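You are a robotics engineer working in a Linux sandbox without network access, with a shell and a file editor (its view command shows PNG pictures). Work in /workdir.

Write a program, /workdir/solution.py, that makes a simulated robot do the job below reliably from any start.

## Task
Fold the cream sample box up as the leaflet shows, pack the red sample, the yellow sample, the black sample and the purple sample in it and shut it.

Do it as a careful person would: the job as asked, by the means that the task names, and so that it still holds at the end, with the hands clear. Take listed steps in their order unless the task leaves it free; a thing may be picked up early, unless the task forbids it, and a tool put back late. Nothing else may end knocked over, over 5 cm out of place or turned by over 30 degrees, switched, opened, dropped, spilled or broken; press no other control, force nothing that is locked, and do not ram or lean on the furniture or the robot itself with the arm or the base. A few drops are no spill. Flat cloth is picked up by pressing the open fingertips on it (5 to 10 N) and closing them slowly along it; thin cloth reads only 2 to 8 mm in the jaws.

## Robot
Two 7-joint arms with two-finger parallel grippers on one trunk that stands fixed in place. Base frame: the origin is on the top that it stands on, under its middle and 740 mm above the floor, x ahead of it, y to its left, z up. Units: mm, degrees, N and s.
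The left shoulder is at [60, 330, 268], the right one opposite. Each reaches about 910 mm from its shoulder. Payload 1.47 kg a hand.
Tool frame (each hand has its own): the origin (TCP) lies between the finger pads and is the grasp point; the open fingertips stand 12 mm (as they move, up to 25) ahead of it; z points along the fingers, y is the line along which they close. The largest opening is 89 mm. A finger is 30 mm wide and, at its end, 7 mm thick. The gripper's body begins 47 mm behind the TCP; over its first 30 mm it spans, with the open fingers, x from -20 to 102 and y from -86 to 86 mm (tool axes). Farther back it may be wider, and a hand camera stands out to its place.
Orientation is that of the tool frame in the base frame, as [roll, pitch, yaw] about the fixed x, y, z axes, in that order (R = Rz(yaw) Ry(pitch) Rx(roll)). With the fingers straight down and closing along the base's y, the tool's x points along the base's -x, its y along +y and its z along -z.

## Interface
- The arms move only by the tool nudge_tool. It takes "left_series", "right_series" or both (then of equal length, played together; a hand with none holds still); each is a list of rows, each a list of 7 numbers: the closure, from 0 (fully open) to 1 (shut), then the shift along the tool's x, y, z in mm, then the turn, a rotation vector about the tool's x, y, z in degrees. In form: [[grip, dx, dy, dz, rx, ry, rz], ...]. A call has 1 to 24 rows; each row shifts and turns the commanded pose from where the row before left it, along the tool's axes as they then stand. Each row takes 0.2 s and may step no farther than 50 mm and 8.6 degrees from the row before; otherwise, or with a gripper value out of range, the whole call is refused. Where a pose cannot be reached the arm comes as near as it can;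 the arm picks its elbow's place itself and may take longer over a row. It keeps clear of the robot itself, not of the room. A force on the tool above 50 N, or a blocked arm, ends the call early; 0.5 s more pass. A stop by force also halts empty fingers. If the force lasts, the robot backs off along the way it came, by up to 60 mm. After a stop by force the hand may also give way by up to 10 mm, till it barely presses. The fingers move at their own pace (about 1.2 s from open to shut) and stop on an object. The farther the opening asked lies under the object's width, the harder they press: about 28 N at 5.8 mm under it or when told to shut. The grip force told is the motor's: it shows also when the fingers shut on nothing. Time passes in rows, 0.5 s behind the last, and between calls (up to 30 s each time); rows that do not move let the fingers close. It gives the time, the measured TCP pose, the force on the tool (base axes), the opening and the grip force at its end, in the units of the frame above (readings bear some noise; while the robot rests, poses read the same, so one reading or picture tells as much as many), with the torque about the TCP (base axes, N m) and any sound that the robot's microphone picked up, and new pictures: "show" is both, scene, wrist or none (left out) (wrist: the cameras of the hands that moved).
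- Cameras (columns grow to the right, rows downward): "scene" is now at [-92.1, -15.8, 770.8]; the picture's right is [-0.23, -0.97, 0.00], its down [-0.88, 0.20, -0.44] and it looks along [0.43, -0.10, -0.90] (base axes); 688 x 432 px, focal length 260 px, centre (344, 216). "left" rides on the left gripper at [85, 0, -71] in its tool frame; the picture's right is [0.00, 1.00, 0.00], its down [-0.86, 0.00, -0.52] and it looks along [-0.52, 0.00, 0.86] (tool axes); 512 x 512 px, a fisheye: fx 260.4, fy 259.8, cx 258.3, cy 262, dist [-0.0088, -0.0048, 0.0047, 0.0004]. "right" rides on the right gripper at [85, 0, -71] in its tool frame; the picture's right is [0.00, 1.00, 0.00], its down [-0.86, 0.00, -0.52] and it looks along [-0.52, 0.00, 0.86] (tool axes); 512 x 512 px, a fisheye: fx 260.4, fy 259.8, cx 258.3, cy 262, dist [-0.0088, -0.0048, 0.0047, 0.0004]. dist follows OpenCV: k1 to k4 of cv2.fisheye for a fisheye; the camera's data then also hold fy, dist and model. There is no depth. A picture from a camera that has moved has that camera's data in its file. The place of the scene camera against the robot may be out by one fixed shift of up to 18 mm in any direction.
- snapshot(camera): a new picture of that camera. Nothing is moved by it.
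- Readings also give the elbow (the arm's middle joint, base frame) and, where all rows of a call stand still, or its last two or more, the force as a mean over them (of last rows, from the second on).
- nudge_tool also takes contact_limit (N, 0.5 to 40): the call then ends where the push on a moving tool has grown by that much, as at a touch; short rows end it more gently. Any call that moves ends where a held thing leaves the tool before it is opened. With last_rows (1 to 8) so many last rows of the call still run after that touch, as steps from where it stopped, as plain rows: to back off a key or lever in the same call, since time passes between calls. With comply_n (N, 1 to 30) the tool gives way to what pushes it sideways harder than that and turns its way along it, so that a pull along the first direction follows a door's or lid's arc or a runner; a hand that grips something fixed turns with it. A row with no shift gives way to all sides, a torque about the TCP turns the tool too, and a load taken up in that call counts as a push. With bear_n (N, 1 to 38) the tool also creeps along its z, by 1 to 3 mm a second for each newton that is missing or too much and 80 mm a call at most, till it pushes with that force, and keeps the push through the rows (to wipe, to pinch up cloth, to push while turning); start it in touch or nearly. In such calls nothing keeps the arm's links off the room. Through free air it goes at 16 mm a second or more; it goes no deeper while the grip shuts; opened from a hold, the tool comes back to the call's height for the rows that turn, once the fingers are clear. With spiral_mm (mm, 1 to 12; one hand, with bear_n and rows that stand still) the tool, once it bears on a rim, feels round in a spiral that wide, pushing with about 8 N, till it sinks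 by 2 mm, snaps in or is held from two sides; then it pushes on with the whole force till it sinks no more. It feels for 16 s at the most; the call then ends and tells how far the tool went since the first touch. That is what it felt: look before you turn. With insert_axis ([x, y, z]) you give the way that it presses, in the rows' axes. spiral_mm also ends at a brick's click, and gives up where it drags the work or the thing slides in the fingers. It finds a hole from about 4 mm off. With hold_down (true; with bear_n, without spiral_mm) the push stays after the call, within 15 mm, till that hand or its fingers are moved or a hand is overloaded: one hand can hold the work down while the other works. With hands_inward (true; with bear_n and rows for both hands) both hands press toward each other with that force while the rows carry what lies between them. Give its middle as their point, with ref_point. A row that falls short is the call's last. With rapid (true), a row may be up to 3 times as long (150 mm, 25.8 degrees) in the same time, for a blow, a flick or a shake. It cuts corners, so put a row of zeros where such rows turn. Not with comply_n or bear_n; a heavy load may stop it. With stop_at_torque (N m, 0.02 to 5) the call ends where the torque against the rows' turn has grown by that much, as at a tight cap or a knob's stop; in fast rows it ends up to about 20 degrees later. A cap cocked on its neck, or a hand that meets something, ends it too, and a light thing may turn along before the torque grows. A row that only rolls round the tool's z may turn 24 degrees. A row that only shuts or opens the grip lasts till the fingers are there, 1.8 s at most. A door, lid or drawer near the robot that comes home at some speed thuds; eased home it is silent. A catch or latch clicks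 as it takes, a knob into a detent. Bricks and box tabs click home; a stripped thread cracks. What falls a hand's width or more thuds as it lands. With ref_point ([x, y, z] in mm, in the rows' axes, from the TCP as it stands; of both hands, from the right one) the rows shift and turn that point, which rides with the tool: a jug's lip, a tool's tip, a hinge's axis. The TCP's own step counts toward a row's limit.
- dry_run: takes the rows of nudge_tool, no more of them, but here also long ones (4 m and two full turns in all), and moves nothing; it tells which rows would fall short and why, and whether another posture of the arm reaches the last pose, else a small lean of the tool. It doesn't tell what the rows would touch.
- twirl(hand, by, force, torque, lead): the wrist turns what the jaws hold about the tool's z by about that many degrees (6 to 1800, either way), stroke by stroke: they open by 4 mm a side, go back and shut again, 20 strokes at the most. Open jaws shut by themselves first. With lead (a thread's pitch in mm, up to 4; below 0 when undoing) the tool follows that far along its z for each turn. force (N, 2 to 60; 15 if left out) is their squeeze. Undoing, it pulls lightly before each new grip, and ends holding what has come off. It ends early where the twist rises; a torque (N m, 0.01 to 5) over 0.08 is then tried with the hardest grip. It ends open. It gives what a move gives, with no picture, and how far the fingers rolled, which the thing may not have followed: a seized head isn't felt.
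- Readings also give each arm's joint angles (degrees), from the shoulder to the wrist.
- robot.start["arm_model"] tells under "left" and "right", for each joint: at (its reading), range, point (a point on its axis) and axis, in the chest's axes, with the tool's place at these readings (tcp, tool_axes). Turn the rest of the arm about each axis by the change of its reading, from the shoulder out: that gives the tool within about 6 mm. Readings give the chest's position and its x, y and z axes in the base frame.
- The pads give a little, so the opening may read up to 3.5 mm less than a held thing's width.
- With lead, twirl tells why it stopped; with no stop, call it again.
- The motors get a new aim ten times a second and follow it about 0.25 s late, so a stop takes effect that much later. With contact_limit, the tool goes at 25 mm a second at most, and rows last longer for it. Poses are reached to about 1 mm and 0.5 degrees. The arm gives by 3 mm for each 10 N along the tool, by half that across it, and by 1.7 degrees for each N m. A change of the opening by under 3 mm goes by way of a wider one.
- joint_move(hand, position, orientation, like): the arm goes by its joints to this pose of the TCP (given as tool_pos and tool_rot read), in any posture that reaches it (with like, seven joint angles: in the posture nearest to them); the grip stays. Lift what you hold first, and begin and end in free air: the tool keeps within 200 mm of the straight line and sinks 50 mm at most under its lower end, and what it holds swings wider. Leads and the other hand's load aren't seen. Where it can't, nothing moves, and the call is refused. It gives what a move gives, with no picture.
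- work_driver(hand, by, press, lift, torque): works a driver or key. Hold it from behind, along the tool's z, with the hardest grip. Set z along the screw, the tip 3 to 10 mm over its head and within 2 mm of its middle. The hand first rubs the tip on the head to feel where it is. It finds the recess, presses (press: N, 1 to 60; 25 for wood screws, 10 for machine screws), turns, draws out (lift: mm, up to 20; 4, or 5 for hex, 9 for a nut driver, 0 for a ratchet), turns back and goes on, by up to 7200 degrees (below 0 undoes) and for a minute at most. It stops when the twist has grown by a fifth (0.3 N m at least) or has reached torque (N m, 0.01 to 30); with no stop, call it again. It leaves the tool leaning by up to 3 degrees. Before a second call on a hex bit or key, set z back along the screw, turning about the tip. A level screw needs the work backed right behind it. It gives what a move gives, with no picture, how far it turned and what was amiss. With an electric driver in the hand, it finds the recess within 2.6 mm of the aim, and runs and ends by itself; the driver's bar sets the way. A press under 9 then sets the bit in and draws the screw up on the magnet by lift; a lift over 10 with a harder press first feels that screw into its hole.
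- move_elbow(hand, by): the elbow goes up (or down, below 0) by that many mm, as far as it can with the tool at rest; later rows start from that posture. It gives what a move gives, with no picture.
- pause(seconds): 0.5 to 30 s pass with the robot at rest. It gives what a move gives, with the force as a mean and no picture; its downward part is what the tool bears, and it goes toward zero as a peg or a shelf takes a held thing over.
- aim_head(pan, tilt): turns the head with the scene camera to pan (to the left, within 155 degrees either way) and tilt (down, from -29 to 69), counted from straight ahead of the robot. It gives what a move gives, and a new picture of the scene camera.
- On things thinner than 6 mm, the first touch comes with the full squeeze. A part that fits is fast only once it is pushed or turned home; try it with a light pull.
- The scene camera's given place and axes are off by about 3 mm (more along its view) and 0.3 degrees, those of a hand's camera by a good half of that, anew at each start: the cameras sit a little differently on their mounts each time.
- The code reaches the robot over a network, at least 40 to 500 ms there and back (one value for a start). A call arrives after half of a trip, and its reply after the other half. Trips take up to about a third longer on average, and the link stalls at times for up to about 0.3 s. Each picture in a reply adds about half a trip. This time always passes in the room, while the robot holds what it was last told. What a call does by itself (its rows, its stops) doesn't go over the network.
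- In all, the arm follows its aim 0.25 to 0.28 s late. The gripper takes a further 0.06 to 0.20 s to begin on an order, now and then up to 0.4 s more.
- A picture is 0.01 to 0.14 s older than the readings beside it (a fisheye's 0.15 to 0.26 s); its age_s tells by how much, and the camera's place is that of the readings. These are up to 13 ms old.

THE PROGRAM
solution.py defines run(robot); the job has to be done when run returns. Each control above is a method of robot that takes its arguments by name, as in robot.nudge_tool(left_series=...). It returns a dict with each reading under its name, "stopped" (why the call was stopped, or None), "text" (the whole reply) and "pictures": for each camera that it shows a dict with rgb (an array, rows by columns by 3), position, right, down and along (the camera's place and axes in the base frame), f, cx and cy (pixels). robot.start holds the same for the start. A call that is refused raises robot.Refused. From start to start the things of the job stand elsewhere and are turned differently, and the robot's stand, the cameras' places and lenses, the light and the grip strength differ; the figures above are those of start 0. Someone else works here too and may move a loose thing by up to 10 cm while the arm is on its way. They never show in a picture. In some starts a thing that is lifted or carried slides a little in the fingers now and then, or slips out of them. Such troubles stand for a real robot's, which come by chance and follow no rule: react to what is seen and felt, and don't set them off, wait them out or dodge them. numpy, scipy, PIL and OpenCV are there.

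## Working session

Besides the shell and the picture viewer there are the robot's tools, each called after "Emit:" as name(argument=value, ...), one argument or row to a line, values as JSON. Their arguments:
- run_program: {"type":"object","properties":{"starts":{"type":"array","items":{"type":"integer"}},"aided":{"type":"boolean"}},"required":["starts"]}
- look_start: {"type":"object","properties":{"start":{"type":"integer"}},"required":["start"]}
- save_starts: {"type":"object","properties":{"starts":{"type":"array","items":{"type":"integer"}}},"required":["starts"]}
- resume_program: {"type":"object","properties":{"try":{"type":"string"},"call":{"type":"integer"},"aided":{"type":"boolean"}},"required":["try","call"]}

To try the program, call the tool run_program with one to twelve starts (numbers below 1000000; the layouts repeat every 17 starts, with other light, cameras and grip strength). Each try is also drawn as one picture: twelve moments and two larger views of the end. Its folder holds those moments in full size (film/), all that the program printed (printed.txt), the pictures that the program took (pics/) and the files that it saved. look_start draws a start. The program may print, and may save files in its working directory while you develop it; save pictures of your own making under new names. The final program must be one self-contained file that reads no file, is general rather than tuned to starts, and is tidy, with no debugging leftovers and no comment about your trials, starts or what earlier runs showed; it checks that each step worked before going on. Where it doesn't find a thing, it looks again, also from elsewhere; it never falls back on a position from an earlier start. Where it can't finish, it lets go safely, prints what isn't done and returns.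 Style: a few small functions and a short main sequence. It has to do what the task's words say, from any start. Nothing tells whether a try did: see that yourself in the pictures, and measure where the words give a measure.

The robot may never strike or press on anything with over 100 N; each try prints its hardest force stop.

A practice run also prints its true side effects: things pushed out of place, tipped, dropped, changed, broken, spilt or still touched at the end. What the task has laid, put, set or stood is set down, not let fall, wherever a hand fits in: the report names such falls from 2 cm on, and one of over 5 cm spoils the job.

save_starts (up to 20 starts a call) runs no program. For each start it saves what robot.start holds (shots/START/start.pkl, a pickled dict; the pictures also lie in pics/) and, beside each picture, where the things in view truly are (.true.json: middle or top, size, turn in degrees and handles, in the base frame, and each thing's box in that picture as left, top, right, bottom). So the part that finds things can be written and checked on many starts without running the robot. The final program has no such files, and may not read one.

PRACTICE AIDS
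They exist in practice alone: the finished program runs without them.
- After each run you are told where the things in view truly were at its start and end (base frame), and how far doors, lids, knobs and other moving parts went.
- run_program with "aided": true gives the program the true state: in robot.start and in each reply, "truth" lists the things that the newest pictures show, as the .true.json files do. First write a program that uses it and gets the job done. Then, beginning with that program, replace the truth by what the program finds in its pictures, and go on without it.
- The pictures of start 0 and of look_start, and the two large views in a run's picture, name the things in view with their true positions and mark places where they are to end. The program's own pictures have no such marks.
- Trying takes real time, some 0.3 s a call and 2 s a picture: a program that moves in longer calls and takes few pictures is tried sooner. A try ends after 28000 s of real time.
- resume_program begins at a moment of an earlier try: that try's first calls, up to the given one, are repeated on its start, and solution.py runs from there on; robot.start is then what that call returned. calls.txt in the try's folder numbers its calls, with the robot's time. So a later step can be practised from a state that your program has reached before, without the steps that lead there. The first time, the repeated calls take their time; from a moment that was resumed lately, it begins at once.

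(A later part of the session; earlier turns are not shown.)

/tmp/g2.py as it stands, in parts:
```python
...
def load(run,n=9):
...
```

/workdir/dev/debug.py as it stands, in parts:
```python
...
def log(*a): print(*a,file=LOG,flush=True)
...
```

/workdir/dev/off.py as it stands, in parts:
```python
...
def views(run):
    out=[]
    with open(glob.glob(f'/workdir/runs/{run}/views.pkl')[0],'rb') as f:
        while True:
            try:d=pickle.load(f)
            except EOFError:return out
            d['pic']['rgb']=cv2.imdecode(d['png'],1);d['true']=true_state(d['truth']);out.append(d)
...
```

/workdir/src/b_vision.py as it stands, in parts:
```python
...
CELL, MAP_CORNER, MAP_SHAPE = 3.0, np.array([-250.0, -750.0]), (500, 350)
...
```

```bash
cd /workdir; dev/lg 086_start32 'front wall' 1 | cut -c1-260 | tail -14; dev/lg 086_start32 'front wall' 5 | cut -c1-260 | head -26 | tail -12;  dev/lg 086_start29 'front wall' 1 | cut -c1-260 | tail -22
```

```text
#134 {'r': 6} t=219.0 l tip[1.5 41.6 8.5] e[-6.1 2.3 10.5] F[0.5 5.7 28.8] g0.0/22.2 r tip[-0.4 -144. 15.2] e[-0.4 0.4 0.9] F[0.8 -0.8 -0.1] g48.7/0.1 T [300.8 -1.2 99.4]
#135 {'r': 3} t=220.2 l tip[1.7 41.8 8.5] e[-6.1 2.3 10.5] F[2. 5. 28.4] g0.0/22.2 r tip[0.8 -143.9 1. ] e[0.8 0.5 1.3] F[-0. 0.4 0.6] g48.7/0.1 T 
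#136 {'r': 6} t=222.0 l tip[1.7 41.7 8.5] e[-6.1 2.2 10.5] F[1.1 4.9 29.1] g0.0/21.9 r tip[0.1 -136.7 0.2] e[0.2 -4. 1.7] F[1.4 -5.6 -0.2] g49.8/3.2 T [301. -1.2 99.4]
#137 {'r': 1} t=222.8 l tip[1.7 41.8 8.5] e[-6.1 2.2 10.5] F[1.7 4.5 27.5] g0.0/21.8 r tip[0. -136.4 0.1] e[-0.1 -5.4 2.8] F[0.8 -6.8 0.6] g49.8/3.7 T 
#138 {'r': 1} t=223.6 l tip[1.7 41.8 8.5] e[-6.1 2.2 10.5] F[1.4 4. 29. ] g0.0/21.7 r tip[0.1 -136.4 -0.1] e[-0.1 -6.6 4.1] F[-1.2 -7.4 4.7] g49.8/4.2 T [300.8 -1.2 99.4]
#139 {'r': 3} t=225.1 stopped in row 3 (right hand): the held thing left the tool; the commanded pose is now the measured one l tip[1.4 42.2 9.1] e[-6.3 2.7 11.1] F[1.3 0.8 3. ] g0.0/21.7 r tip[-0.4 -135.8 5.4] e[-0.4 -8.5 3.1] F[0.4 -0.6 0.8] g46.6/0.1 T [298
#140 {'l': 7} t=227.1 l tip[1.7 41.7 8.4] e[-6.1 2.1 10.4] F[4.5 3.5 32.5] g0.0/22.2 T 
#141 {'r': 1} t=227.9 l tip[1.7 41.7 8.4] e[-6.1 2.1 10.4] F[3.7 3.5 31.8] g0.0/22.5 r tip[-0.4 -127.9 3.1] e[-0.6 -0.1 0.8] F[-0.5 -0.7 0.3] g48.4/0.2 T [298.2 -1.6 99.2]
#142 {'r': 3} t=229.1 l tip[1.7 41.7 8.4] e[-6.1 2.1 10.4] F[3.5 4.3 31.7] g0.0/21.8 r tip[-0.2 -120.9 18. ] e[-0.2 -0.3 0.6] F[-0.2 -0.1 0.7] g48.4/0.1 T [298.4 -1.6 99. ]
#143 {'r': 3} t=230.3 l tip[1.6 41.6 8.4] e[-6.1 2. 10.4] F[3. 4.3 32.6] g0.0/21.7 r tip[0.8 -107.3 33.8] e[0.8 -1. 1.2] F[-0.3 -0.7 0.9] g48.4/0.1 T 
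#144 {'r': 3} t=231.5 l tip[1.5 41.6 8.4] e[-6.2 2. 10.4] F[3.4 3.4 32.2] g0.0/22.2 r tip[-1.3 -142.1 32.4] e[-1.3 -0.7 -0.1] F[-0.1 0.2 -0.7] g48.4/0.1 T 
#145 {'l': 5, 'r': 5} t=233.1 l tip[1.5 40.6 111.9] e[0. -1. -0.8] F[-0.8 -0.3 -0.6] g0.0/22.8 r tip[-0.9 -142.8 110.4] e[0.4 -0.7 -0.4] F[0.5 -0.8 1. ] g48.4/0.0 T [298.6 0.4 99. ] LOOK ['l', 'r'] moved 2.7 err [-0.2 -1.2 0.1] | Lbe=-20 Lfe=90 Ls=88 Rbe=-20 R
===== #122 r25 fw=0/0 wt=0/1 iw=0/1
===== Setback: the edge slips off the fingers
#235 {'r': 1} t=327.0 l tip[1.9 42.1 8. ] e[-6.6 2.9 9.6] F[1.5 6.2 30.2] g0.0/22.1 r tip[-0.7 -135.9 0.1] e[-0.9 -6.3 4.5] F[1.7 -8.9 1.6] g50.1/4.3 T 
#236 {'r': 3} t=328.2 l tip[1.9 42.2 8. ] e[-6.7 3. 9.6] F[2.6 5.9 29.9] g0.0/22.0 r tip[-1. -135.3 6.4] e[-1. -8.1 4.3] F[1.1 -11.5 1.9] g50.3/5.7 T fw=2 iw=4 wt=5
#237 {'r': 3} t=329.4 l tip[1.9 42.2 8. ] e[-6.8 3.1 9.6] F[2.8 6.7 29.9] g0.0/21.9 r tip[-1. -130. 22.] e[-1. -9.5 4.9] F[-1.2 -12.7 3.4] g51.1/7.8 T fw=3 iw=13 wt=13 [294.8 4.8 98.7]
#238 {'r': 3} t=330.6 l tip[2. 42.2 8. ] e[-6.8 3.2 9.6] F[2.7 6.6 30.5] g0.0/22.0 r tip[-0.9 -115.2 38.8] e[-0.9 -8.9 6.6] F[-0.5 -9.8 8.1] g50.7/5.9 T iw=36 wt=24 [294.6 4.8 98.9]
#239 {'r': 3} t=331.8 l tip[1.9 42. 8. ] e[-6.8 3.1 9.6] F[1.6 7. 30.2] g0.0/22.2 r tip[-0. -143.1 32.5] e[-0. -1.7 0. ] F[-0. -0.1 0.2] g48.4/0.0 T iw=13 wt=7 [295. 4.8 98.6]
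#240 {'r': 3} t=333.0 l tip[1.9 42. 8. ] e[-6.8 3. 9.6] F[3. 5.7 29.7] g0.0/21.7 r tip[0.6 -144.1 2.6] e[0.6 -0.7 -0.9] F[0. -1.2 -0.5] g48.4/0.1 T 
#241 {'r': 7} t=335.0 l tip[1.9 42. 8. ] e[-6.8 2.9 9.6] F[2.4 6.6 30.1] g0.0/22.1 r tip[-0.1 -125.7 20.8] e[-0.1 -2.3 1.3] F[0.4 -3.5 0.9] g49.3/1.8 T fw=5 iw=21 wt=13
#242 {'r': 4} t=336.4 l tip[2. 42.1 8. ] e[-6.8 2.9 9.6] F[2.3 5.4 29.7] g0.0/22.3 r tip[0.3 -100.3 30.4] e[0.3 -2.3 1.4] F[-0.6 -3.9 1.5] g49.3/2.2 T fw=11 iw=39 wt=26
#243 {'r': 4} t=337.8 l tip[2. 42.1 8. ] e[-6.8 2.9 9.6] F[1.7 6.5 29.7] g0.0/22.1 r tip[0.4 -116.8 25. ] e[0.4 0.7 1.5] F[0.5 0.1 1. ] g3.1/25.1 T fw=8 iw=53 wt=28
#244 {'r': 12} t=341.1 l tip[1.7 41.8 8.5] e[-7. 2.6 10.1] F[1.6 5.2 30. ] g0.0/21.9 r tip[-0.1 -61.5 71.6] e[-0.1 -1.3 -0.3] F[0.4 -4.3 -2.4] g3.1/25.1 T Lfe=90 Ls=83 Rfe=90 bw=3 fw=90 iw=6 wt=5 [295. 4.6 98.5]
#245 pause {'seconds': 2} t=343.8 l tip[1.8 42. 8.5] e[-7.2 2.5 10.1] F[1. 5.9 31.6] g0.0/22.1 r tip[0.1 -61.1 71.5] e[-0.1 -1.2 -0.4] F[0.1 -3.4 -1.8] g3.1/25.1 T [295.2 4.6 98.5]
#246 {'r': 7} t=345.8 l tip[2. 41.9 8. ] e[-7.1 2.4 9.6] F[0.3 5.6 28.6] g0.0/21.8 r tip[-0.3 -92.4 117. ] e[-0.3 -0.9 -0.5] F[0.5 0.4 -0.7] g48.1/0.0 T Rfe=89 fw=48 iw=20 wt=11 [295.4 4.6 98.5]
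#151 {'r': 2} t=252.8 r tip[1. 43. 8.3] e[-4.6 -0.7 11.6] F[2.4 4. 28.3] g0.0/21.8 T  LOOK ['l'] moved 1.8 err [0.7 1.1 0. ] | Lbe=-20 Lfe=90 Ls=88 Rbe=-20 Rfe=90 Rs=88
#153 {'l': 6} t=254.9 l tip[-0.5 -144.3 14.4] e[-0.5 0.1 0.1] F[-0.9 -0.4 -0.5] g48.7/0.0 r tip[0.1 41.4 8.3] e[-4.7 -0.8 11.6] F[2.6 4.3 27.4] g0.0/22.2 T [332.6 7.2 -178. ]
#154 {'l': 3} t=256.1 l tip[0.2 -143.9 0.5] e[0.2 0.6 0.8] F[1.9 0.9 3.8] g49.1/0.0 r tip[0.2 41.4 8.3] e[-4.7 -0.8 11.6] F[2.6 4.6 27.7] g0.0/22.0 T 
#155 {'l': 6} t=257.9 l tip[0.3 -136.9 0.6] e[0.2 -4. 0.2] F[-0.7 -8.5 0.4] g50.5/4.5 r tip[0.2 41.4 8.3] e[-4.7 -0.8 11.6] F[2. 5. 27.1] g0.0/21.3 T 
#156 {'l': 1} t=258.6 l tip[0.4 -136.9 0.6] e[0.4 -4.2 0.4] F[-2.2 -8. 0. ] g50.5/4.5 r tip[0.2 41.4 8.3] e[-4.7 -0.8 11.6] F[1.9 4. 27. ] g0.0/21.8 T 
#157 {'l': 1} t=259.4 l tip[0.3 -136.5 -0.1] e[0.9 -4.2 -0.3] F[-1.9 -10.4 0.8] g50.8/5.0 r tip[0.2 41.5 8.3] e[-4.7 -0.7 11.6] F[2.8 4.9 28.5] g0.0/22.3 T [332.4 7. -178. ]
#158 {'l': 1} t=260.2 l tip[0.4 -136.6 -0.1] e[1.4 -3.9 -0.1] F[0.6 -8.5 2.7] g50.8/4.3 r tip[0.1 41.5 8.3] e[-4.8 -0.7 11.6] F[2.6 4.7 27.5] g0.0/21.9 T [332.4 6.8 -177.8]
#159 {'l': 3} t=261.4 l tip[0.7 -135.9 6.6] e[0.7 -5.8 -0.5] F[-1.3 -10.5 0.9] g50.8/5.6 r tip[0.2 41.5 8.3] e[-4.8 -0.6 11.6] F[2.4 5.2 28.1] g0.0/21.8 T fw=2 iw=4 wt=4 [332.4 6.6 -177.7]
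#160 {'l': 3} t=262.6 l tip[0.5 -129.5 22.5] e[0.5 -6.6 -0.8] F[-0.1 -13.7 3.3] g51.6/7.5 r tip[0.1 41.8 8.3] e[-4.9 -0.3 11.6] F[1.9 5.3 28.7] g0.0/21.7 T iw=15 wt=15 [332.6 6.6 -177.7]
#161 {'l': 3} t=263.7 l tip[0.3 -111.6 42. ] e[0.3 -4.1 2.7] F[3.6 -8.7 8.9] g50.7/5.4 r tip[0.2 41.6 8.3] e[-4.9 -0.2 11.6] F[1.7 4.9 27.8] g0.0/21.6 T iw=49 [332.6 6.4 -177.7]
#162 {'l': 3} t=264.9 l tip[0.7 -142.3 32.2] e[0.7 -0.9 -0.3] F[0.1 0.5 0.7] g48.5/0.1 r tip[0.2 41.3 8.3] e[-4.9 -0.3 11.6] F[2.5 5.7 27.9] g0.0/22.0 T iw=20 wt=3
#163 {'l': 3} t=266.1 l tip[1.2 -143.5 2.4] e[1.2 -0.1 -1.1] F[0.1 -0.3 0.3] g48.5/0.0 r tip[0.1 41.5 8.3] e[-5. -0.3 11.6] F[2.3 5.8 28.9] g0.0/21.8 T [332.6 6.6 -177.7]
#164 {'l': 7} t=268.1 l tip[-0.1 -125.1 19.5] e[-0.1 -1.7 -0. ] F[1.1 -2.6 1. ] g49.6/1.8 r tip[0.2 41.3 8.3] e[-5. -0.4 11.6] F[1.9 4.9 27.7] g0.0/22.1 T iw=32 wt=9
#165 {'l': 4} t=269.4 l tip[0.2 -99.3 30.6] e[0.2 -1.4 1.6] F[0.5 -4. 0.4] g49.6/2.3 r tip[0.2 41.4 8.3] e[-5. -0.4 11.6] F[1.3 5.5 28. ] g0.0/21.9 T fw=10 iw=51 wt=17
#166 {'l': 4} t=270.9 l tip[0.3 -118.5 23.7] e[0.3 -1. 0.2] F[-0.1 -3.5 0.7] g2.8/24.8 r tip[0.2 41.4 8.3] e[-5. -0.4 11.6] F[0.9 5.3 27.9] g0.0/21.7 T fw=9 iw=63
#167 {'l': 12} t=273.8 l tip[0. -63.4 71.4] e[0. -3.2 -0.5] F[0.1 -2.7 -1.2] g2.8/25.0 r tip[0.1 41.4 8.7] e[-5.1 -0.4 12. ] F[2.4 4.5 29.6] g0.0/21.7 T bw=3 fw=89 iw=9 wt=2
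#168 pause {'seconds': 2} t=276.4 l tip[0. -63.2 71.4] e[-0.1 -3. -0.5] F[-0.5 -4.1 -2.5] g2.8/24.7 r tip[0.2 41.4 8.7] e[-5.1 -0.4 12. ] F[1.4 5.9 30.5] g0.0/21.7 T 
#169 {'l': 7} t=277.3 stopped in row 2 (right hand): the force on the tool passed its limit at 50 N (the readings are from after t l tip[0.7 -66.6 72.1] e[0.7 24.9 -45.4] F[-0.5 -1.1 0.6] g39.1/0.8 r tip[0.5 41.2 9. ] e[-4.8 -0.6 12.3] F[0.3 0.5 2.7] g0.0/21.6
#170 {'l': 5, 'r': 5} t=278.9 l tip[1.1 -65.6 112.2] e[0.6 0.8 1.3] F[-0.2 -0.4 -0.9] g48.1/0.0 r tip[-1.2 42.1 111.9] e[-1.4 0.7 -0.8] F[-0.9 -0.9 0.3] g0.0/21.4 T fw=47 iw=28 [332.6 -4.4 -177.7] LOOK ['r', 'l'] moved 8.9 err [-0.1 -1.2 0. ] | Lbe=-20 Lfe=90 
===== #130 l31 fw=47/47 wt=5/6 iw=27/28
===== Setback: stopped in row 2 (right hand): the force on the tool passed its limit at 50 N (the readings are from after the
#173 {'l': 2, 'r': 2} t=280.8 l tip[1.9 -74.3 145.1] e[0.6 0.2 0.5] F[-0. -0.8 -0.8] g48.1/0.0 r tip[-1.2 35.4 146.4] e[-0.5 2.2 -0. ] F[-0.8 0. -0.1] g0.0/21.5 T 
```

```bash
cd /workdir; cat > /tmp/sd.py <<'E'
import re,glob,sys
for f in sorted(sum([glob.glob(f'/workdir/runs/{p}/log.txt') for p in sys.argv[1:]],[])):
    out=[];cur={}
    for l in open(f):
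        if l.strip().startswith('T '): cur|=dict(re.findall(r'(\w+)=(-?\d+)',l))
        if 'BEGIN' in l or 'SLIDE' in l:
            if cur.get('Ls') or cur.get('Rs'):
                t=l[6:].split('[')[0].replace('BEGIN ','').strip()
                if 'SLIDE' in l: t='sl'+t[6]+l.split('[')[1].split()[0]
                out.append(f"({cur.get('Ls')},{cur.get('Rs')}) "+t)
            if 'back ear' in l: break
    print(f.split('/')[3],' '.join(out))
E
python3 /tmp/sd.py '086*'; dev/lg 086_start30 'left front ear' 1 | cut -c1-230 | tail -12
```

```text
086_start17 (None,89) sll87. (None,89) left side r20 (87,89) left front ear r34 (88,89) right front ear l29 (88,84) sll87. (88,89) front wall r23 (89,90) left back ear l24
086_start2 (None,88) sll87. (None,88) left side r30 (89,88) right front ear l33 (89,78) left front ear r12 (78,78) sll87. (78,88) front wall l17 (82,88) front wall l4 (90,88) sll87. (89,88) front wall r12 (89,88) sll87. (89,88) front wall r14
086_start20 (None,88) sll87. (None,88) left side r43 (88,88) left front ear r61 (89,88) right front ear l21 (89,88) sll87. (89,88) front wall r25 (90,90) right back ear r53
086_start21 (None,88) sll87. (None,89) left side r40 (88,88) right front ear l23 (88,89) left front ear r18 (88,89) front wall r20 (89,90) sll87. (89,90) left back ear r42
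086_start22 (None,86) left side l8 (89,86) right front ear r32 (88,87) sll87. (88,87) left front ear l22 (89,87) front wall l28 (89,89) left back ear l99
086_start23 (88,None) sll-87. (88,None) right side l22 (88,90) left front ear r55 (88,89) right front ear l28 (88,85) front wall r37 (89,89) left back ear r11
086_start24 (None,89) sll87. (None,89) left side l43 (89,89) right front ear r42 (89,79) left front ear l21 (89,79) front wall l29 (89,89) left back ear l92
086_start25 (None,88) sll87. (None,89) left side r16 (89,88) left front ear r76 (78,88) sll87. (78,89) right front ear l29 (78,83) sll87. (78,89) front wall r9 (85,89) front wall r8 (89,89) sll87. (89,90) left back ear r20
086_start27 (89,None) right side l16 (89,89) left front ear r87 (78,89) right front ear l32 (78,78) sll87. (78,89) front wall r17 (82,89) front wall r3 (89,89) right back ear r89
086_start29 (None,89) sll87. (None,89) left side r25 (88,89) left front ear r55 (81,89) right front ear l49 (81,79) sll87. (81,89) front wall l31 (81,89) front wall l34 (89,89) left back ear r70
086_start30 (None,89) sll87. (None,89) left side r27 (89,89) left front ear r71 (78,89) right front ear l19 (78,78) sll87. (78,90) front wall r23 (82,90) front wall r41 (89,90) front wall r22 (90,90) left back ear l16
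086_start32 (89,None) sll-87. (89,None) right side l24 (89,89) left front ear r54 (80,89) right front ear l52 (80,83) front wall r25 (80,83) front wall r25 (80,83) front wall r24 (80,83) front wall r23 (80,83) front wall r23 (89,89) sll87. (89,90) left back ear l30
#98 {'l': 4} t=179.5 l tip[44. 28.2 3.3] e[-0.7 0. 1. ] F[-0. 0.7 4.4] g0.0/16.9 T [267.6 -45.8 105. ]
#99 {'l': 1} t=180.4 l tip[43.2 28. 3.1] e[-0.9 -0.5 1.7] F[2.5 0.9 8.3] g0.0/16.5 T [268. -46.6 105. ]
#100 {'l': 1} t=181.4 l tip[42.9 28. 2.9] e[-1.7 -0.9 3.1] F[3.5 -0.9 12.1] g0.0/16.9 T [268.2 -46.6 105.2]
#101 {'l': 1} t=182.3 l tip[42.9 28. 2.8] e[-2.2 -0.6 4. ] F[3.4 -0.7 14.6] g0.0/17.5 T [268.4 -46.6 105.1] LOOK ['r'] moved 1.8 err [0.1 0.9 0.2] | Lbe=-20 Lfe=-20 Ls=88 Rbe=-20 Rfe=-20 Rs=88
#103 {'r': 5} t=184.6 l tip[44.4 28.9 2.8] e[-2.3 -0.6 4. ] F[3.3 -0.4 15.5] g0.0/17.3 r tip[-128.3 -62.8 13.4] e[0.5 -0.3 0.4] F[-1. -0.3 0.2] g0.1/15.0 T [268.4 -46.8 105. ]
#104 {'r': 15} t=188.3 l tip[44.3 28.7 2.8] e[-2.5 -0.7 4. ] F[2.7 0.1 15. ] g0.0/17.2 r tip[-56.2 -34.9 12.4] e[0.6 0.2 -0.6] F[-0.1 -0.5 0. ] g0.1/14.5 T Lfe=154 Ls=78
#105 pause {'seconds': 4} t=193.0 l tip[44.4 28.9 2.8] e[-2.6 -0.7 4. ] F[3.4 0.1 14.3] g0.0/17.2 T [268.4 -47.2 105. ]
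#106 {'r': 12} t=196.2 l tip[44.4 28.9 2.8] e[-2.8 -0.7 4. ] F[2.3 1. 14.6] g0.0/16.9 r tip[-113. -24.7 34.6] e[-1. 0.3 -0.4] F[-0. 0.3 -0.4] g0.1/15.4 T Lfe=89
#107 {'r': 5} t=198.1 l tip[44.4 28.8 2.8] e[-2.9 -0.7 4. ] F[2.6 -0.7 13.6] g0.0/16.8 r tip[-93.1 -25.3 36.8] e[-1.1 -0.3 1.7] F[-4.4 1.6 5.1] g0.1/15.2 T Ls=92
#108 {'r': 3} t=199.4 l tip[44.5 28.9 2.8] e[-2.9 -0.7 4. ] F[2.2 -1. 13.1] g0.0/16.9 r tip[-112.4 -24.5 34.7] e[-0.4 0.5 -0.3] F[-0.9 0. 0.5] g0.1/14.6 T Ls=78
#109 {'l': 5, 'r': 5} t=201.9 l tip[44.8 27.6 111.9] e[0.3 -1.3 0.8] F[-0.4 0.4 -0.1] g0.0/16.5 r tip[-112.8 -24.5 110.7] e[-0.5 0. -0.4] F[-0.7 0.3 -0.5] g0.1/15.5 T [268. -46.6 105.4] LOOK ['l', 'r'] moved 0.4 err [-0.4 0.4 -0.2
===== #92 r71 Lfe=90/89
```

```bash
cd /workdir; for a in "17 left" "17 right" "20 left" "22 right" "29 left" "24 right"; do set -- $a; dev/lg 086_start$1 "$2 front ear" 1 | cut -c1-260 | tail -8 | head -6 | sed -e 's/[lr] tip\[-\?4[3-6][^]]*\] e\[[^]]*\] F\[[^]]*\] g[^ ]*//' | cut -c1-140; echo; done
```

```text
#122 {'r': 5} t=206.8  r tip[-127.6 -62.3 12.5] e[1.2 0.2 -0.5] F[-0.2 -0.7 0. ] g0.2/22.9 T [255.8 -106.6 136.7]
#123 {'r': 15} t=210.4  r tip[-56. -34.5 13.3] e[0.7 0.6 0.3] F[0.7 -0.6 -0.1] g0.2/22.6 T Lfe=156 Ls=78
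#124 pause {'seconds': 4} t=215.1  T Lfe=155 [256. -106.8 136.7]
#125 {'r': 12} t=218.1  r tip[-112.8 -24.7 34.4] e[-0.8 0.3 -0.6] F[0.3 0.4 0.3] g0.2/22.8 T Lfe=90 Ls=79 [256. -107. 136.6]
#126 {'r': 5} t=219.7  r tip[-95.6 -26.9 36.7] e[-3.6 -1.9 1.7] F[-8.2 -1.4 -1. ] g0.2/22.8 T Ls=92 [255.8 -105.6 137.5]
#127 {'r': 2} t=220.7  r tip[-111.5 -25.1 35.3] e[0.5 -0.1 0.3] F[-0. -0.7 0.2] g0.2/22.2 T Ls=88 [255.2 -105.4 137.5]

#141 {'l': 5} t=239.3 l tip[129.9 -64.3 12.5] e[1.2 -1.8 -0.5] F[-0.4 0. -0.2] g0.0/22.7  T 
#142 {'l': 15} t=242.9 l tip[56.3 -35.7 13.2] e[-0.4 -0.5 0.2] F[-0.5 -0.8 0. ] g0.0/22.8  T Rfe=155 Rs=78 [255.8 -104.2 137.4]
#143 pause {'seconds': 4} t=247.5  T Rbe=-26 [255.6 -104. 137.1]
#144 {'l': 12} t=250.6 l tip[112.6 -24.4 36.2] e[0.6 0.6 1.2] F[0. 0. -0.2] g0.0/22.7  T Rfe=89
#145 {'l': 5} t=252.3 l tip[91.8 -25.1 37. ] e[-0.2 -0.1 2. ] F[0.2 -1.7 3.3] g0.0/22.8  T Rs=92
#146 {'l': 2} t=253.3 l tip[112. -25.4 35.5] e[-0. -0.4 0.5] F[0.8 0.2 0.9] g0.0/22.4  T Rs=84

#100 {'r': 5} t=168.8  r tip[-129.1 -62. 12.7] e[-0.4 0.6 -0.3] F[-0.1 -0.3 0.4] g0.0/21.1 T [328. -196. 108.7]
#101 {'r': 15} t=172.5  r tip[-56.1 -34.5 13.1] e[0.7 0.7 0.1] F[0.8 -0.6 0.4] g0.0/21.6 T Lfe=155 Ls=78 [328. -196.2 108.8]
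#102 pause {'seconds': 4} t=177.1  T Lfe=154
#103 {'r': 12} t=180.2  r tip[-112.5 -24.4 35.1] e[-0.5 0.6 0.1] F[0. -0.6 0.2] g0.0/21.1 T Lfe=89 Ls=79
#104 {'r': 5} t=181.9  r tip[-96. -27. 36.5] e[-4. -2. 1.4] F[-8.4 -3.4 -1.2] g0.0/21.1 T Ls=92 [328.4 -195.2 109.3]
#105 {'r': 2} t=182.9  r tip[-112.2 -25.2 35.3] e[-0.2 -0.2 0.3] F[-0.1 -0.9 0.7] g0.0/21.0 T Ls=89 [328.4 -195. 109.2]

#124 {'r': 5} t=186.4 l tip[-42.6 28.9 5.2] e[1.1 2.4 6.9] F[-1.7 -2.9 18.2] g0.2/19.1 r tip[129.1 -62.7 13.1] e[0.3 -0.2 0. ] F[-0.5 -0.3 1
#125 {'r': 15} t=190.0 l tip[-42.4 29.1 5.3] e[1.3 2.6 6.9] F[-3.6 -1.6 17.6] g0.2/19.3 r tip[56.2 -34.8 13.7] e[-0.5 0.3 0.6] F[-0.8 -0.2 -
#126 pause {'seconds': 4} t=194.5 l tip[-42.5 29. 5.3] e[1.4 2.7 6.9] F[-3.1 -2.1 17.6] g0.2/19.5 T Rfe=153 [338.2 48. -69.7]
#127 {'r': 12} t=197.5 l tip[-42.6 29. 5.3] e[1.4 2.7 6.9] F[-2.5 -2.2 17.6] g0.2/19.2 r tip[112.1 -26.8 34.7] e[0.1 -1.8 -0.4] F[-0. 0.4 0.
#128 {'r': 5} t=199.1  r tip[96.8 -24.3 34.9] e[4.8 0.7 -0.1] F[9.7 -1.9 2.2] g0.0/20.2 T Rs=92 [337.6 49. -69.9]
#129 {'r': 2} t=200.1 l tip[-42.8 29. 5.2] e[0.7 3.2 6.9] F[-3.7 -1. 16.7] g0.2/18.3 r tip[111.7 -25.6 35.2] e[-0.3 -0.6 0.1] F[-0.1 0. -0.3

#104 {'r': 5} t=171.8 l tip[42.4 27. 5.2] e[-1.5 -2.9 6.2] F[1.5 2.7 16.5] g0.1/22.3 r tip[-128.4 -61.5 13.7] e[0.4 1. 0.7] F[0.3 0. -0.5] g
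#105 {'r': 15} t=175.4 l tip[42.4 27.1 5.2] e[-1.5 -2.9 6.2] F[0.7 2.5 15.7] g0.1/21.5 r tip[-57.5 -34.4 13.3] e[-0.8 0.8 0.3] F[0.3 -0.1 0.
#106 pause {'seconds': 4} t=180.0 l tip[42.3 27. 5.2] e[-1.6 -3. 6.2] F[0.1 2. 16.3] g0.1/22.4 T [303.2 -8.2 82.3]
#107 {'r': 12} t=183.0 l tip[42.4 27.1 5.2] e[-1.6 -3. 6.2] F[0.2 1.9 16.3] g0.1/22.0 r tip[-112.1 -25.4 38.3] e[-0.1 -0.4 3.3] F[-0.1 0.3 0
#108 {'r': 5} t=184.5 l tip[42.4 27.1 5.2] e[-1.6 -3. 6.2] F[0.2 2.2 17.1] g0.1/22.3 r tip[-92.7 -24.7 37.2] e[-0.7 0.3 2.1] F[-3.9 -0.4 3.3
#109 {'r': 2} t=185.5 l tip[42.4 27.1 5.2] e[-1.6 -3. 6.2] F[1.4 2.4 16.6] g0.1/21.9 r tip[-112. -24. 35.1] e[-0. 1. 0.1] F[-0.2 -0.5 -0.4] 

#132 {'r': 5} t=202.3 l tip[-42.3 27.8 5.1] e[-1.1 4.6 8.1] F[-2.4 -0.5 15.9] g0.3/16.0 r tip[129.5 -62.3 13.5] e[0.8 0.2 0.5] F[0.6 -0.4 0.
#133 {'r': 15} t=205.9 l tip[-42.3 27.8 5.1] e[-1. 4.6 8.1] F[-2.6 -0.3 15.1] g0.3/15.9 r tip[57.1 -35. 12.8] e[0.3 0.2 -0.2] F[-1.4 0.5 -0.
#134 pause {'seconds': 4} t=210.5 l tip[-42.3 27.8 5.1] e[-0.9 4.7 8.1] F[-2.4 -1.3 16. ] g0.3/16.0 T 
#135 {'r': 12} t=213.5 l tip[-42.4 27.8 5.1] e[-0.9 4.7 8.1] F[-1.4 -0.6 14.8] g0.3/16.2 r tip[113. -24.5 35.5] e[1. 0.5 0.5] F[0.5 0.4 -0.5
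#136 {'r': 5} t=215.1 l tip[-42.4 27.8 5.1] e[-0.9 4.7 8.1] F[-2.4 0.1 15.6] g0.3/16.3 r tip[93.4 -23.6 36.8] e[1.4 1.4 1.8] F[6.5 -1. 7.9] 
#137 {'r': 2} t=216.1 l tip[-42.4 27.8 5.1] e[-0.9 4.7 8.1] F[-1.3 0.3 14.9] g0.3/16.4 r tip[111.2 -25.4 35.8] e[-0.8 -0.4 0.8] F[0.4 -0.4 -
```

```bash
cd /workdir; awk '/BEGIN right lid wing/{n++} n==2' runs/086_start25/log.txt | grep -v "  T \|snapshot" | cut -c1-200 | head -40; grep -n "SLIDE\|REFUSED" runs/086_start20/log.txt | tail -4 | cut -c1-330; grep -B8 -m1 REFUSED runs/086_start20/log.txt | cut -c1-250
```

```text
===== BEGIN right lid wing l24  [ 308.7 -137.1   36.6]
#303 joint_move {'hand': 'left', 'position': [312.0, 100.0, 135.0], 'like': [-13.0, -10.0, 55.0, 140.0, 0.0, 55.0, 79.0], 'orientation': [180.0, 0.0, 37.0]} t=496.8 
    l tip[144.6 188.5 110.8] e[ 2.8 -2.1  0. ] F[0.6 0.1 0.8] g0.0/16.7 q[  6 -21  36 150  16  48  66]
#304 joint_move {'hand': 'right', 'position': [166.0, -12.0, 135.0], 'like': [22.0, -10.0, 55.0, 140.0, 0.0, 55.0, -140.0], 'orientation': [-180.0, 11.0, -143.0]} t=497.6 
    r tip[-35.4 184.8 111.2] e[-1.1 -0.2  0.2] F[ 0.5  0.3 -0.3] g0.1/16.3 q[  42  -29   35  160   16   37 -153]
   LOOK ['r', 'l'] moved 0.2 err [-0.1  0.2 -0.4] | Lbe=90 Lfe=90 Ls=88 Rbe=90 Rfe=90 Rs=88 fw=89 iw=93 wt=87
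#307 nudge_tool {'r': 4} t=499.9 
    r tip[-34.8 186.1  14.9] e[0.2 1.1 2.9] F[ 0.2 -0.5  0.2] g0.1/16.2 q[  22   -7   53  164   -7   12 -135]
#308 nudge_tool {'r': 5} t=501.5 
    r tip[-33.8 184.4   5.4] e[0.5 0.1 2.1] F[-4.4 -4.9 19.7] g0.1/14.8 q[  12   -4   60  163  -20   10 -126]
#309 nudge_tool {'r': 2} t=502.6 
    r tip[-31.2 186.1   4.7] e[3.  3.7 2.6] F[-14.6  -7.9  44.4] g0.1/15.1 q[  10   -2   61  162  -21   11 -125]
#310 nudge_tool {'r': 1} t=503.4 
    r tip[-31.3 185.6   5.4] e[4.1 4.3 3.3] F[ 0.1  2.9 14.3] g0.1/14.8 q[  11   -3   60  163  -22    9 -125]
#311 nudge_tool {'r': 1} t=504.2 
    r tip[-31.3 185.6   5.4] e[3.9 4.3 3.9] F[-0.2  3.4 14.2] g0.1/14.4 q[  11   -3   60  163  -22    9 -124]
#312 nudge_tool {'r': 1} t=505.1 stopped in row 1 (right hand): the force on the tool passed its limit at 58 N (the readings are from after the stop); the commanded pose is now the measured one
    r tip[-30.8 186.9   5.3] e[4.3 5.5 4.5] F[-2.3  0.1  6.9] g0.1/14.9 q[  11   -2   60  162  -20   12 -126]
#313 nudge_tool {'r': 5} t=506.8 
    r tip[-30.2 185.4 112.7] e[ 0.6 -1.5  1.7] F[ 0.7  0.1 -0.1] g0.1/15.6 q[  40  -28   36  158   16   37 -155]
   LOOK ['r', 'l'] moved 4.2 err [-0.4  0.1 -0.5] | Lbe=90 Lfe=90 Ls=88 Rbe=90 Rfe=90 Rs=88 fw=89 iw=93 wt=87
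===== #302 l24  Rw=0/0
===== Setback: stopped in row 1 (right hand): the force on the tool passed its limit at 58 N (the readings are from after the
1047:#328 joint_move {'hand': 'left', 'position': [121.0, -171.0, 135.0], 'like': [76.0, -10.0, 7.0, 140.0, 0.0, 55.0, 142.0], 'orientation': [180.0, 0.0, 59.0]} REFUSED it found no way there; nothing moved
1049:===== SLIDE left [-87.    0.   46.6] [0. 1. 0.] [ 299.8 -171.2  298.6]
1050:#328 joint_move {'hand': 'left', 'position': [121.0, -171.0, 135.0], 'like': [76.0, -10.0, 7.0, 140.0, 0.0, 55.0, 142.0], 'orientation': [180.0, 0.0, 59.0]} REFUSED it found no way there; nothing moved
1061:#331 joint_move {'hand': 'left', 'position': [121.0, -171.0, 135.0], 'like': [76.0, -10.0, 7.0, 140.0, 0.0, 55.0, 142.0], 'orientation': [180.0, 0.0, 59.0]} REFUSED it found no way there; nothing moved
#314 snapshot {'camera': 'right'} t=525.0 
#315 snapshot {'camera': 'left'} t=525.0 
   LOOK ['r', 'l'] moved 2.6 err [ 0.6 -1.4  0.2] | Lbe=90 Lfe=90 Ls=88 Lw=90 Rbe=90 Rfe=90 Rs=88 Rw=90 f=58 fw=89 iw=93 wt=87
===== #290 l9  f=58/59
===== SLIDE left [-87.    0.   46.6] [0. 1. 0.] [ 299.8 -171.2  298.6]
#316 joint_move {'hand': 'right', 'position': [460.0, -330.0, 324.0], 'like': [-20.0, -10.0, 20.0, 140.0, 0.0, 55.0, -0.0], 'orientation': [180.0, 0.0, 0.0]} t=530.3 
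    r tip[285.8  40.6 300.5] e[ 285.1 -109.9  189.4] F[-1.2  0.7 -0.2] g0.0/14.7 q[ -6 -15   5 117   1  79  -1]
      T [ 195.  -214.7  -31.6] Lbe=93 Ls=92 Lw=93 Rbe=92 Rs=91 Rw=93 f=59
#316 joint_move {'hand': 'left', 'position': [121.0, -171.0, 135.0], 'like': [76.0, -10.0, 7.0, 140.0, 0.0, 55.0, 142.0], 'orientation': [180.0, 0.0, 59.0]} REFUSED it found no way there; nothing moved
```

```bash
cd /workdir; grep -h -A3 "blocked\|73 N" runs/086_start24/log.txt | grep -v "  T \|snapshot\|=====" | cut -c1-220 | head -24; cat /tmp/g2.py /tmp/g3.py; python3 - <<'E'
import json,glob
for f in sorted(glob.glob('/workdir/shots/*/pics/*scene*.true.json'),key=lambda f:int(f.split('/')[3])):
    t=json.load(open(f));t=t if isinstance(t,list) else t.get('things',t)
    print(f.split('/')[3],[(x['name'][:22],[round(v) for v in x.get('centre',x.get('top',[]))],[round(v) for v in x.get('size',[])],round(x.get('yaw',0))) for x in t if 'sample box' not in x['name'] and not x['name'].endswith('sample')])
E
```

```text
#330 nudge_tool {'l': 3} t=502.6 stopped in row 3 (left hand): the arm was blocked (forearm on something outside); the commanded pose is now the measured one
    l tip[  6.2 295.8  24.1] e[ 6.2  3.2 17.6] F[-0.5 -0.3 -0.4] g0.1/18.1 q[ 14  20  -2 124   1  36  66]
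    r tip[ -0.7 149.2   3.6] e[ 1.4  6.1 17.6] F[-0.7 -2.   2.7] g0.0/18.1 q[ 45  32   4 113  -1  23 -98]
    | the left forearm leant on something, up to 18 N
--
#334 joint_move {'hand': 'left', 'position': [536.0, 234.0, 135.0], 'like': [2.0, -10.0, 9.0, 140.0, 0.0, 55.0, 67.0], 'orientation': [180.0, 0.0, 56.0]} t=505.8 
    l tip[  0.5 296.9 111. ] e[-6.2  1.5  0.4] F[-0.5 -0.6 -0.5] g0.1/18.0 q[ 14  10  -2 121   0  49  66]
--
#373 nudge_tool {'l': 7} t=557.8 stopped in row 3 (left hand): the force on the tool passed its limit at 73 N (the readings are from after the stop); the commanded pose is now the measured one
    l tip[-76.1 238.7 115.8] e[ 6.2 60.  96.1] F[-2.3  1.5 -2.2] g26.6/0.1 q[-29   5  31 128  22  64  46]
#374 nudge_tool {'r': 5} t=559.4 
--
#377 joint_move {'hand': 'right', 'position': [386.0, -45.0, 135.0], 'like': [3.0, -10.0, 31.0, 140.0, 0.0, 55.0, 69.0], 'orientation': [180.0, 14.0, -35.0]} t=561.2 
    r tip[ 30.4 -16.3 111.4] e[ 1.3 -0.6  0.2] F[ 0.6 -0.3  0.3] g0.0/17.8 q[ 16   4  19 129  15  53  61]
--
#387 nudge_tool {'l': 7} t=570.6 stopped in row 5 (left hand): the arm was blocked (forearm on something outside); the commanded pose is now the measured one
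    l tip[-81.  219.3  67.6] e[ 1.3 40.6 47.9] F[-0.2  0.2  0.6] g26.6/0.1 q[-30  18  29 126  26  65  38]
    | the left forearm leant on something, up to 16 N
--
#391 joint_move {'hand': 'left', 'position': [436.0, 232.0, 135.0], 'like': [-11.0, -10.0, 7.0, 140.0, 0.0, 55.0, 51.0], 'orientation': [180.0, 40.0, 55.0]} t=573.8 
    l tip[-82.2 223.4 115.9] e[-2.5  4.5 -0.4] F[-0.1 -0.1  0.7] g26.6/0.1 q[-31  12  29 124  27  73  40]
--
#401 nudge_tool {'l': 7} t=583.6 stopped in row 6 (left hand): the arm was blocked (forearm on something outside); the commanded pose is now the measured one
    l tip[-74.5 220.6  63.4] e[ 7.8 41.9 43.7] F[ 0.2  0.9 -0.5] g26.6/0.0 q[-28  17  29 127  27  62  38]
exec(open('/workdir/dev/off.py').read())
class FakeRobot:
    start=pickle.load(open('/workdir/shots/0/start.pkl','rb'))
def load(run,n=9):
    out=[]
    with open(f'/workdir/runs/{run}/views.pkl','rb') as f:
        for _ in range(n):
            d=pickle.load(f);d['pic']['rgb']=cv2.imdecode(d['png'],1);out.append(d)
    f=sorted(glob.glob(f'/workdir/runs/{run}/state*.pkl'),key=lambda s:int(re.findall(r'state(\d+)',s)[0]))[0]
    S=pickle.load(open(f,'rb'));job=Job(FakeRobot);job.place=S['place'];job.samples=S['samples']
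    VV=[View(d['name'],corrected(d['pic'],S['offsets'][d['name']]),S['tints'][d['name']]) for d in out[1:]]
    job.ground=Ground(VV,outlines(job.place,{}));return job,VV
if __name__=='__main__':
  ims=[]
  for run in ('084_start2','084_start9'):
    job,VV=load(run)
    t=sum((cv2.morphologyEx(v.evidence, cv2.MORPH_CLOSE, np.ones((5, 5))) < -0.5).astype(int) for v in VV)
    ims.append(np.uint8(np.clip(t*60,0,255))[:,:300].T[::-1,::-1])
    st=remaining(job)
    for dy in (0,-30,30):
        print(run,'yaw',job.place[2]+dy);ys=np.arange(270,-240,-30);print('    ',*(f'{y:5d}' for y in ys))
        for x in range(330,80,-30):
            fr=placed(np.array([(x,y,job.place[2]+dy) for y in ys],float))
            r=np.max([room for s in st[0] for room,*_ in options(job,s,fr)],axis=0);c=box_room(job,fr)
            print(f'{x:4d}',*(f'{a:4.0f}{"*" if b<-4 else " "}' for a,b in zip(np.clip(r,-99,99),c)))
  cv2.imwrite('/tmp/g1.png',cv2.resize(np.vstack(ims),None,fx=1.6,fy=1.6))
exec(open('/tmp/g2.py').read().split("if __name__")[0])
exec(open('/tmp/p1.py').read().split("if __name__")[0].split('\n',4)[4])
for run in ('084_start2','084_start9'):
    job,VV=load(run)
    if 0:
        st=remaining(job)
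        for yaw in range(-180,180,15):
            P=np.array([(x,y,yaw) for x in range(30,500,10) for y in range(-330,330,10)],float);fr=placed(P)
            c=box_room(job,fr);ok=c>-4
            if ok.any():
                r=np.max([room for s in st[0] for room,*_ in options(job,s,fr[ok])],axis=0);print(yaw,P[ok][r.argmax()],r.max().round())
    print(run,*plan(job))
0 [('sample board', [242, 200, 4], [150, 150, 8], -34)]
1 [('sample board', [198, 163, 4], [150, 150, 8], -148)]
2 []
3 [('sample board', [275, 146, 4], [150, 150, 8], -168)]
4 [('sample board', [466, 241, 4], [150, 150, 8], 60)]
5 [('folded blue work t-shi', [189, -564, 29], [286, 372, 20], -89), ('folded blue work t-shi', [206, -559, 9], [286, 372, 20], -91)]
6 [('folded blue work t-shi', [690, 532, 29], [286, 372, 20], 46), ('sample board', [457, 257, 4], [150, 150, 8], -2), ('folded blue work t-shi', [674, 541, 9], [286, 372, 20], 44)]
7 [('blue work t-shirt', [592, -533, 48], [], 0), ('white laundry tub', [600, -555, 45], [300, 240, 90], -90), ('folded blue work t-shi', [189, -564, 29], [286, 372, 20], -89)]
8 [('sample board', [244, 230, 4], [150, 150, 8], 145)]
9 [('sample board', [328, 33, 4], [150, 150, 8], 170), ('folded blue work t-shi', [548, 391, 29], [286, 372, 20], 46), ('folded blue work t-shi', [533, 399, 9], [286, 372, 20], 44)]
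10 [('sample board', [238, 109, 4], [150, 150, 8], -53)]
11 [('sample board', [206, 243, 4], [150, 150, 8], -90), ('folded blue work t-shi', [161, 614, 29], [286, 372, 20], 91), ('folded blue work t-shi', [144, 609, 9], [286, 372, 20], 89)]
12 []
13 [('folded blue work t-shi', [162, 714, 29], [286, 372, 20], 91), ('sample board', [263, 238, 4], [150, 150, 8], 155), ('folded blue work t-shi', [144, 709, 9], [286, 372, 20], 89)]
14 [('sample board', [240, 240, 4], [150, 150, 8], -61), ('folded blue work t-shi', [161, 614, 29], [286, 372, 20], 91), ('folded blue work t-shi', [144, 609, 9], [286, 372, 20], 89)]
15 [('sample board', [550, 290, 4], [150, 150, 8], -120), ('blue work t-shirt', [453, 866, 48], [], 0)]
16 [('folded blue work t-shi', [162, 614, 29], [286, 372, 20], 91), ('sample board', [253, 238, 4], [150, 150, 8], -111)]
```

```bash
cd /workdir; python3 - <<'E'
import pickle,glob,re
seen={}
for f in sorted(glob.glob('/workdir/runs/08[3-6]*/views.pkl')):
    lay=int(re.search(r'start(\d+)',f)[1])%17
    with open(f,'rb') as h:
        for _ in range(9):
            try:d=pickle.load(h)
            except EOFError:break
            for x in d['truth'] or []:
                if 'sample box' in x['name'] or x['name'].endswith('sample'):continue
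                c=x.get('centre') or x.get('top') or x.get('middle')
                if c: seen.setdefault(lay,{})[x['name'][:20],round(c[0],-1),round(c[1],-1)]=([round(v) for v in c],[round(v) for v in x.get('size',[])],round(x.get('yaw',0)))
for l in sorted(seen): print(l,[(k[0],*v) for k,v in seen[l].items() if 'board' not in k[0]])
E
ls runs/086_start24 runs/086_start24/film; cat /tmp/p1.py
```

```text
0 []
1 []
3 [('folded blue work t-s', [212, 564, 29], [286, 372, 20], 91)]
4 [('folded blue work t-s', [690, 532, 29], [286, 372, 20], 46), ('folded blue work t-s', [674, 541, 9], [286, 372, 20], 44)]
5 [('blue work t-shirt', [592, -533, 48], [], 0), ('white laundry tub', [600, -555, 45], [300, 240, 90], -90), ('folded blue work t-s', [189, -564, 29], [286, 372, 20], -89)]
6 [('folded blue work t-s', [690, 532, 29], [286, 372, 20], 46), ('folded blue work t-s', [674, 541, 9], [286, 372, 20], 44)]
7 [('blue work t-shirt', [592, -533, 48], [], 0), ('white laundry tub', [600, -555, 45], [300, 240, 90], -90), ('folded blue work t-s', [189, -564, 29], [286, 372, 20], -89), ('folded blue work t-s', [206, -559, 9], [286, 372, 20], -91)]
8 []
9 [('folded blue work t-s', [548, 391, 29], [286, 372, 20], 46), ('folded blue work t-s', [533, 399, 9], [286, 372, 20], 44), ('blue work t-shirt', [241, 654, 48], [], 0)]
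10 [('folded blue work t-s', [212, 564, 29], [286, 372, 20], 91), ('folded blue work t-s', [194, 559, 9], [286, 372, 20], 89)]
11 []
12 []
13 []
14 []
15 []
16 []
runs/086_start24:
brief.txt
calls.txt
film
film.png
log.txt
pics
printed.txt
solution.py
state121.pkl
state140.pkl
state159.pkl
state205.pkl
state21.pkl
state225.pkl
state244.pkl
state277.pkl
state305.pkl
state333.pkl
state361.pkl
state376.pkl
state390.pkl
state404.pkl
state419.pkl
state83.pkl
views.pkl

runs/086_start24/film:
00_0s.png
01_20s.png
02_63s.png
03_86s.png
04_113s.png
05_143s.png
06_198s.png
07_251s.png
08_313s.png
09_388s.png
10_532s.png
11_600s.png
exec(open('/workdir/dev/off.py').read())
import builtins;print=builtins.print
class FakeRobot:
    start=pickle.load(open('/workdir/shots/0/start.pkl','rb'))
def plan(job):
    out=[]
    global slide_box
    def slide_box(job,hand,grip,path):
        job.place=path[:9 if grip.grip<0.5 else 999][-1];out.append(f'\n   MOVE {hand.name[0]} {len(path)} -> {job.place.round()}:')
    while stages:=remaining(job):
        try: step,way,first=make_room(job,stages)
        except Trouble as t: out.append(str(t));step=stages[0][0]
        else: out.append(f"{''.join(w[0] for w in step.title.split())}:{job.cur[0]}")
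        if step.outcomes: job.folds.update(step.outcomes[0])
        job.done.add(step.title)
    return out
if __name__=='__main__':
  for name,K,true,tr in surveys(sys.argv[1] if len(sys.argv)>1 else '076*'):
    job=Job(FakeRobot);job.place=true.copy();t=time.time()
    V=[View(k['name'],k['pic']) for k in K]
    job.ground=Ground([v for v in V if v.name!='scene'],outlines(true,{}))
    job.samples={c:sight_sample(V,c) for c in SLOTS}
    T={x['name']:x for x in tr}
    print([None if p is None else (p-T[c+' sample']['centre']).tolist() for c,p in job.samples.items()])
    job.samples={c:np.array([*T[c+' sample']['centre'][:2],8]) for c in SLOTS}
    print(name,true.round(),*plan(job),round(time.time()-t))
```

View /workdir/runs/086_start24/film.png

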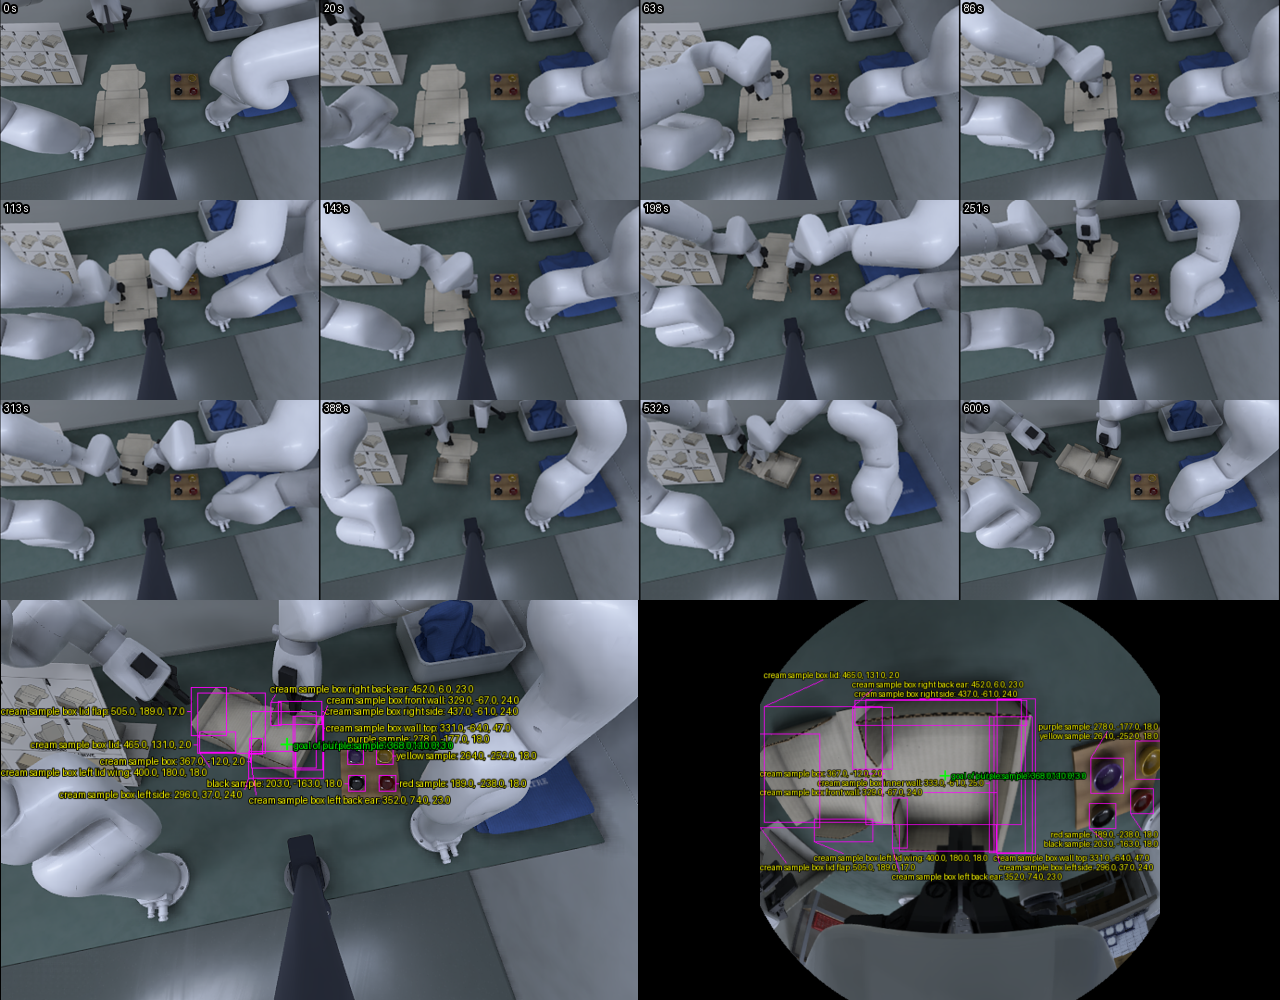

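```bash
cd /workdir; cat > /tmp/g5.py <<'E'
exec(open('/tmp/g2.py').read().split("if __name__")[0])
ims=[]
for run in ('086_start24','086_start22','086_start21','086_start23','086_start32','086_start20'):
    job,VV=load(run)
    g=job.ground;im=np.zeros((*MAP_SHAPE,3),np.uint8);im[g.inside>0]=(60,140,60);im[g.clear<0]=(0,0,255)
    for x in range(0,900,100): im[:,int((x+250)/3):int((x+250)/3)+1]//=2
    for y in range(-700,800,100): im[int((y+750)/3):int((y+750)/3)+1]//=2
    ims.append(im.transpose(1,0,2)[::-1,::-1])
cv2.imwrite('/tmp/g5.png',np.vstack([np.hstack(ims[:3]),np.hstack(ims[3:])]))
job,VV=load('086_start24')
cv2.imwrite('/tmp/g6.png',np.hstack([VV[3].cam['rgb'][...,::-1],VV[1].cam['rgb'][...,::-1]]))
E
python3 /tmp/g5.py
```

```text
(no output)
```

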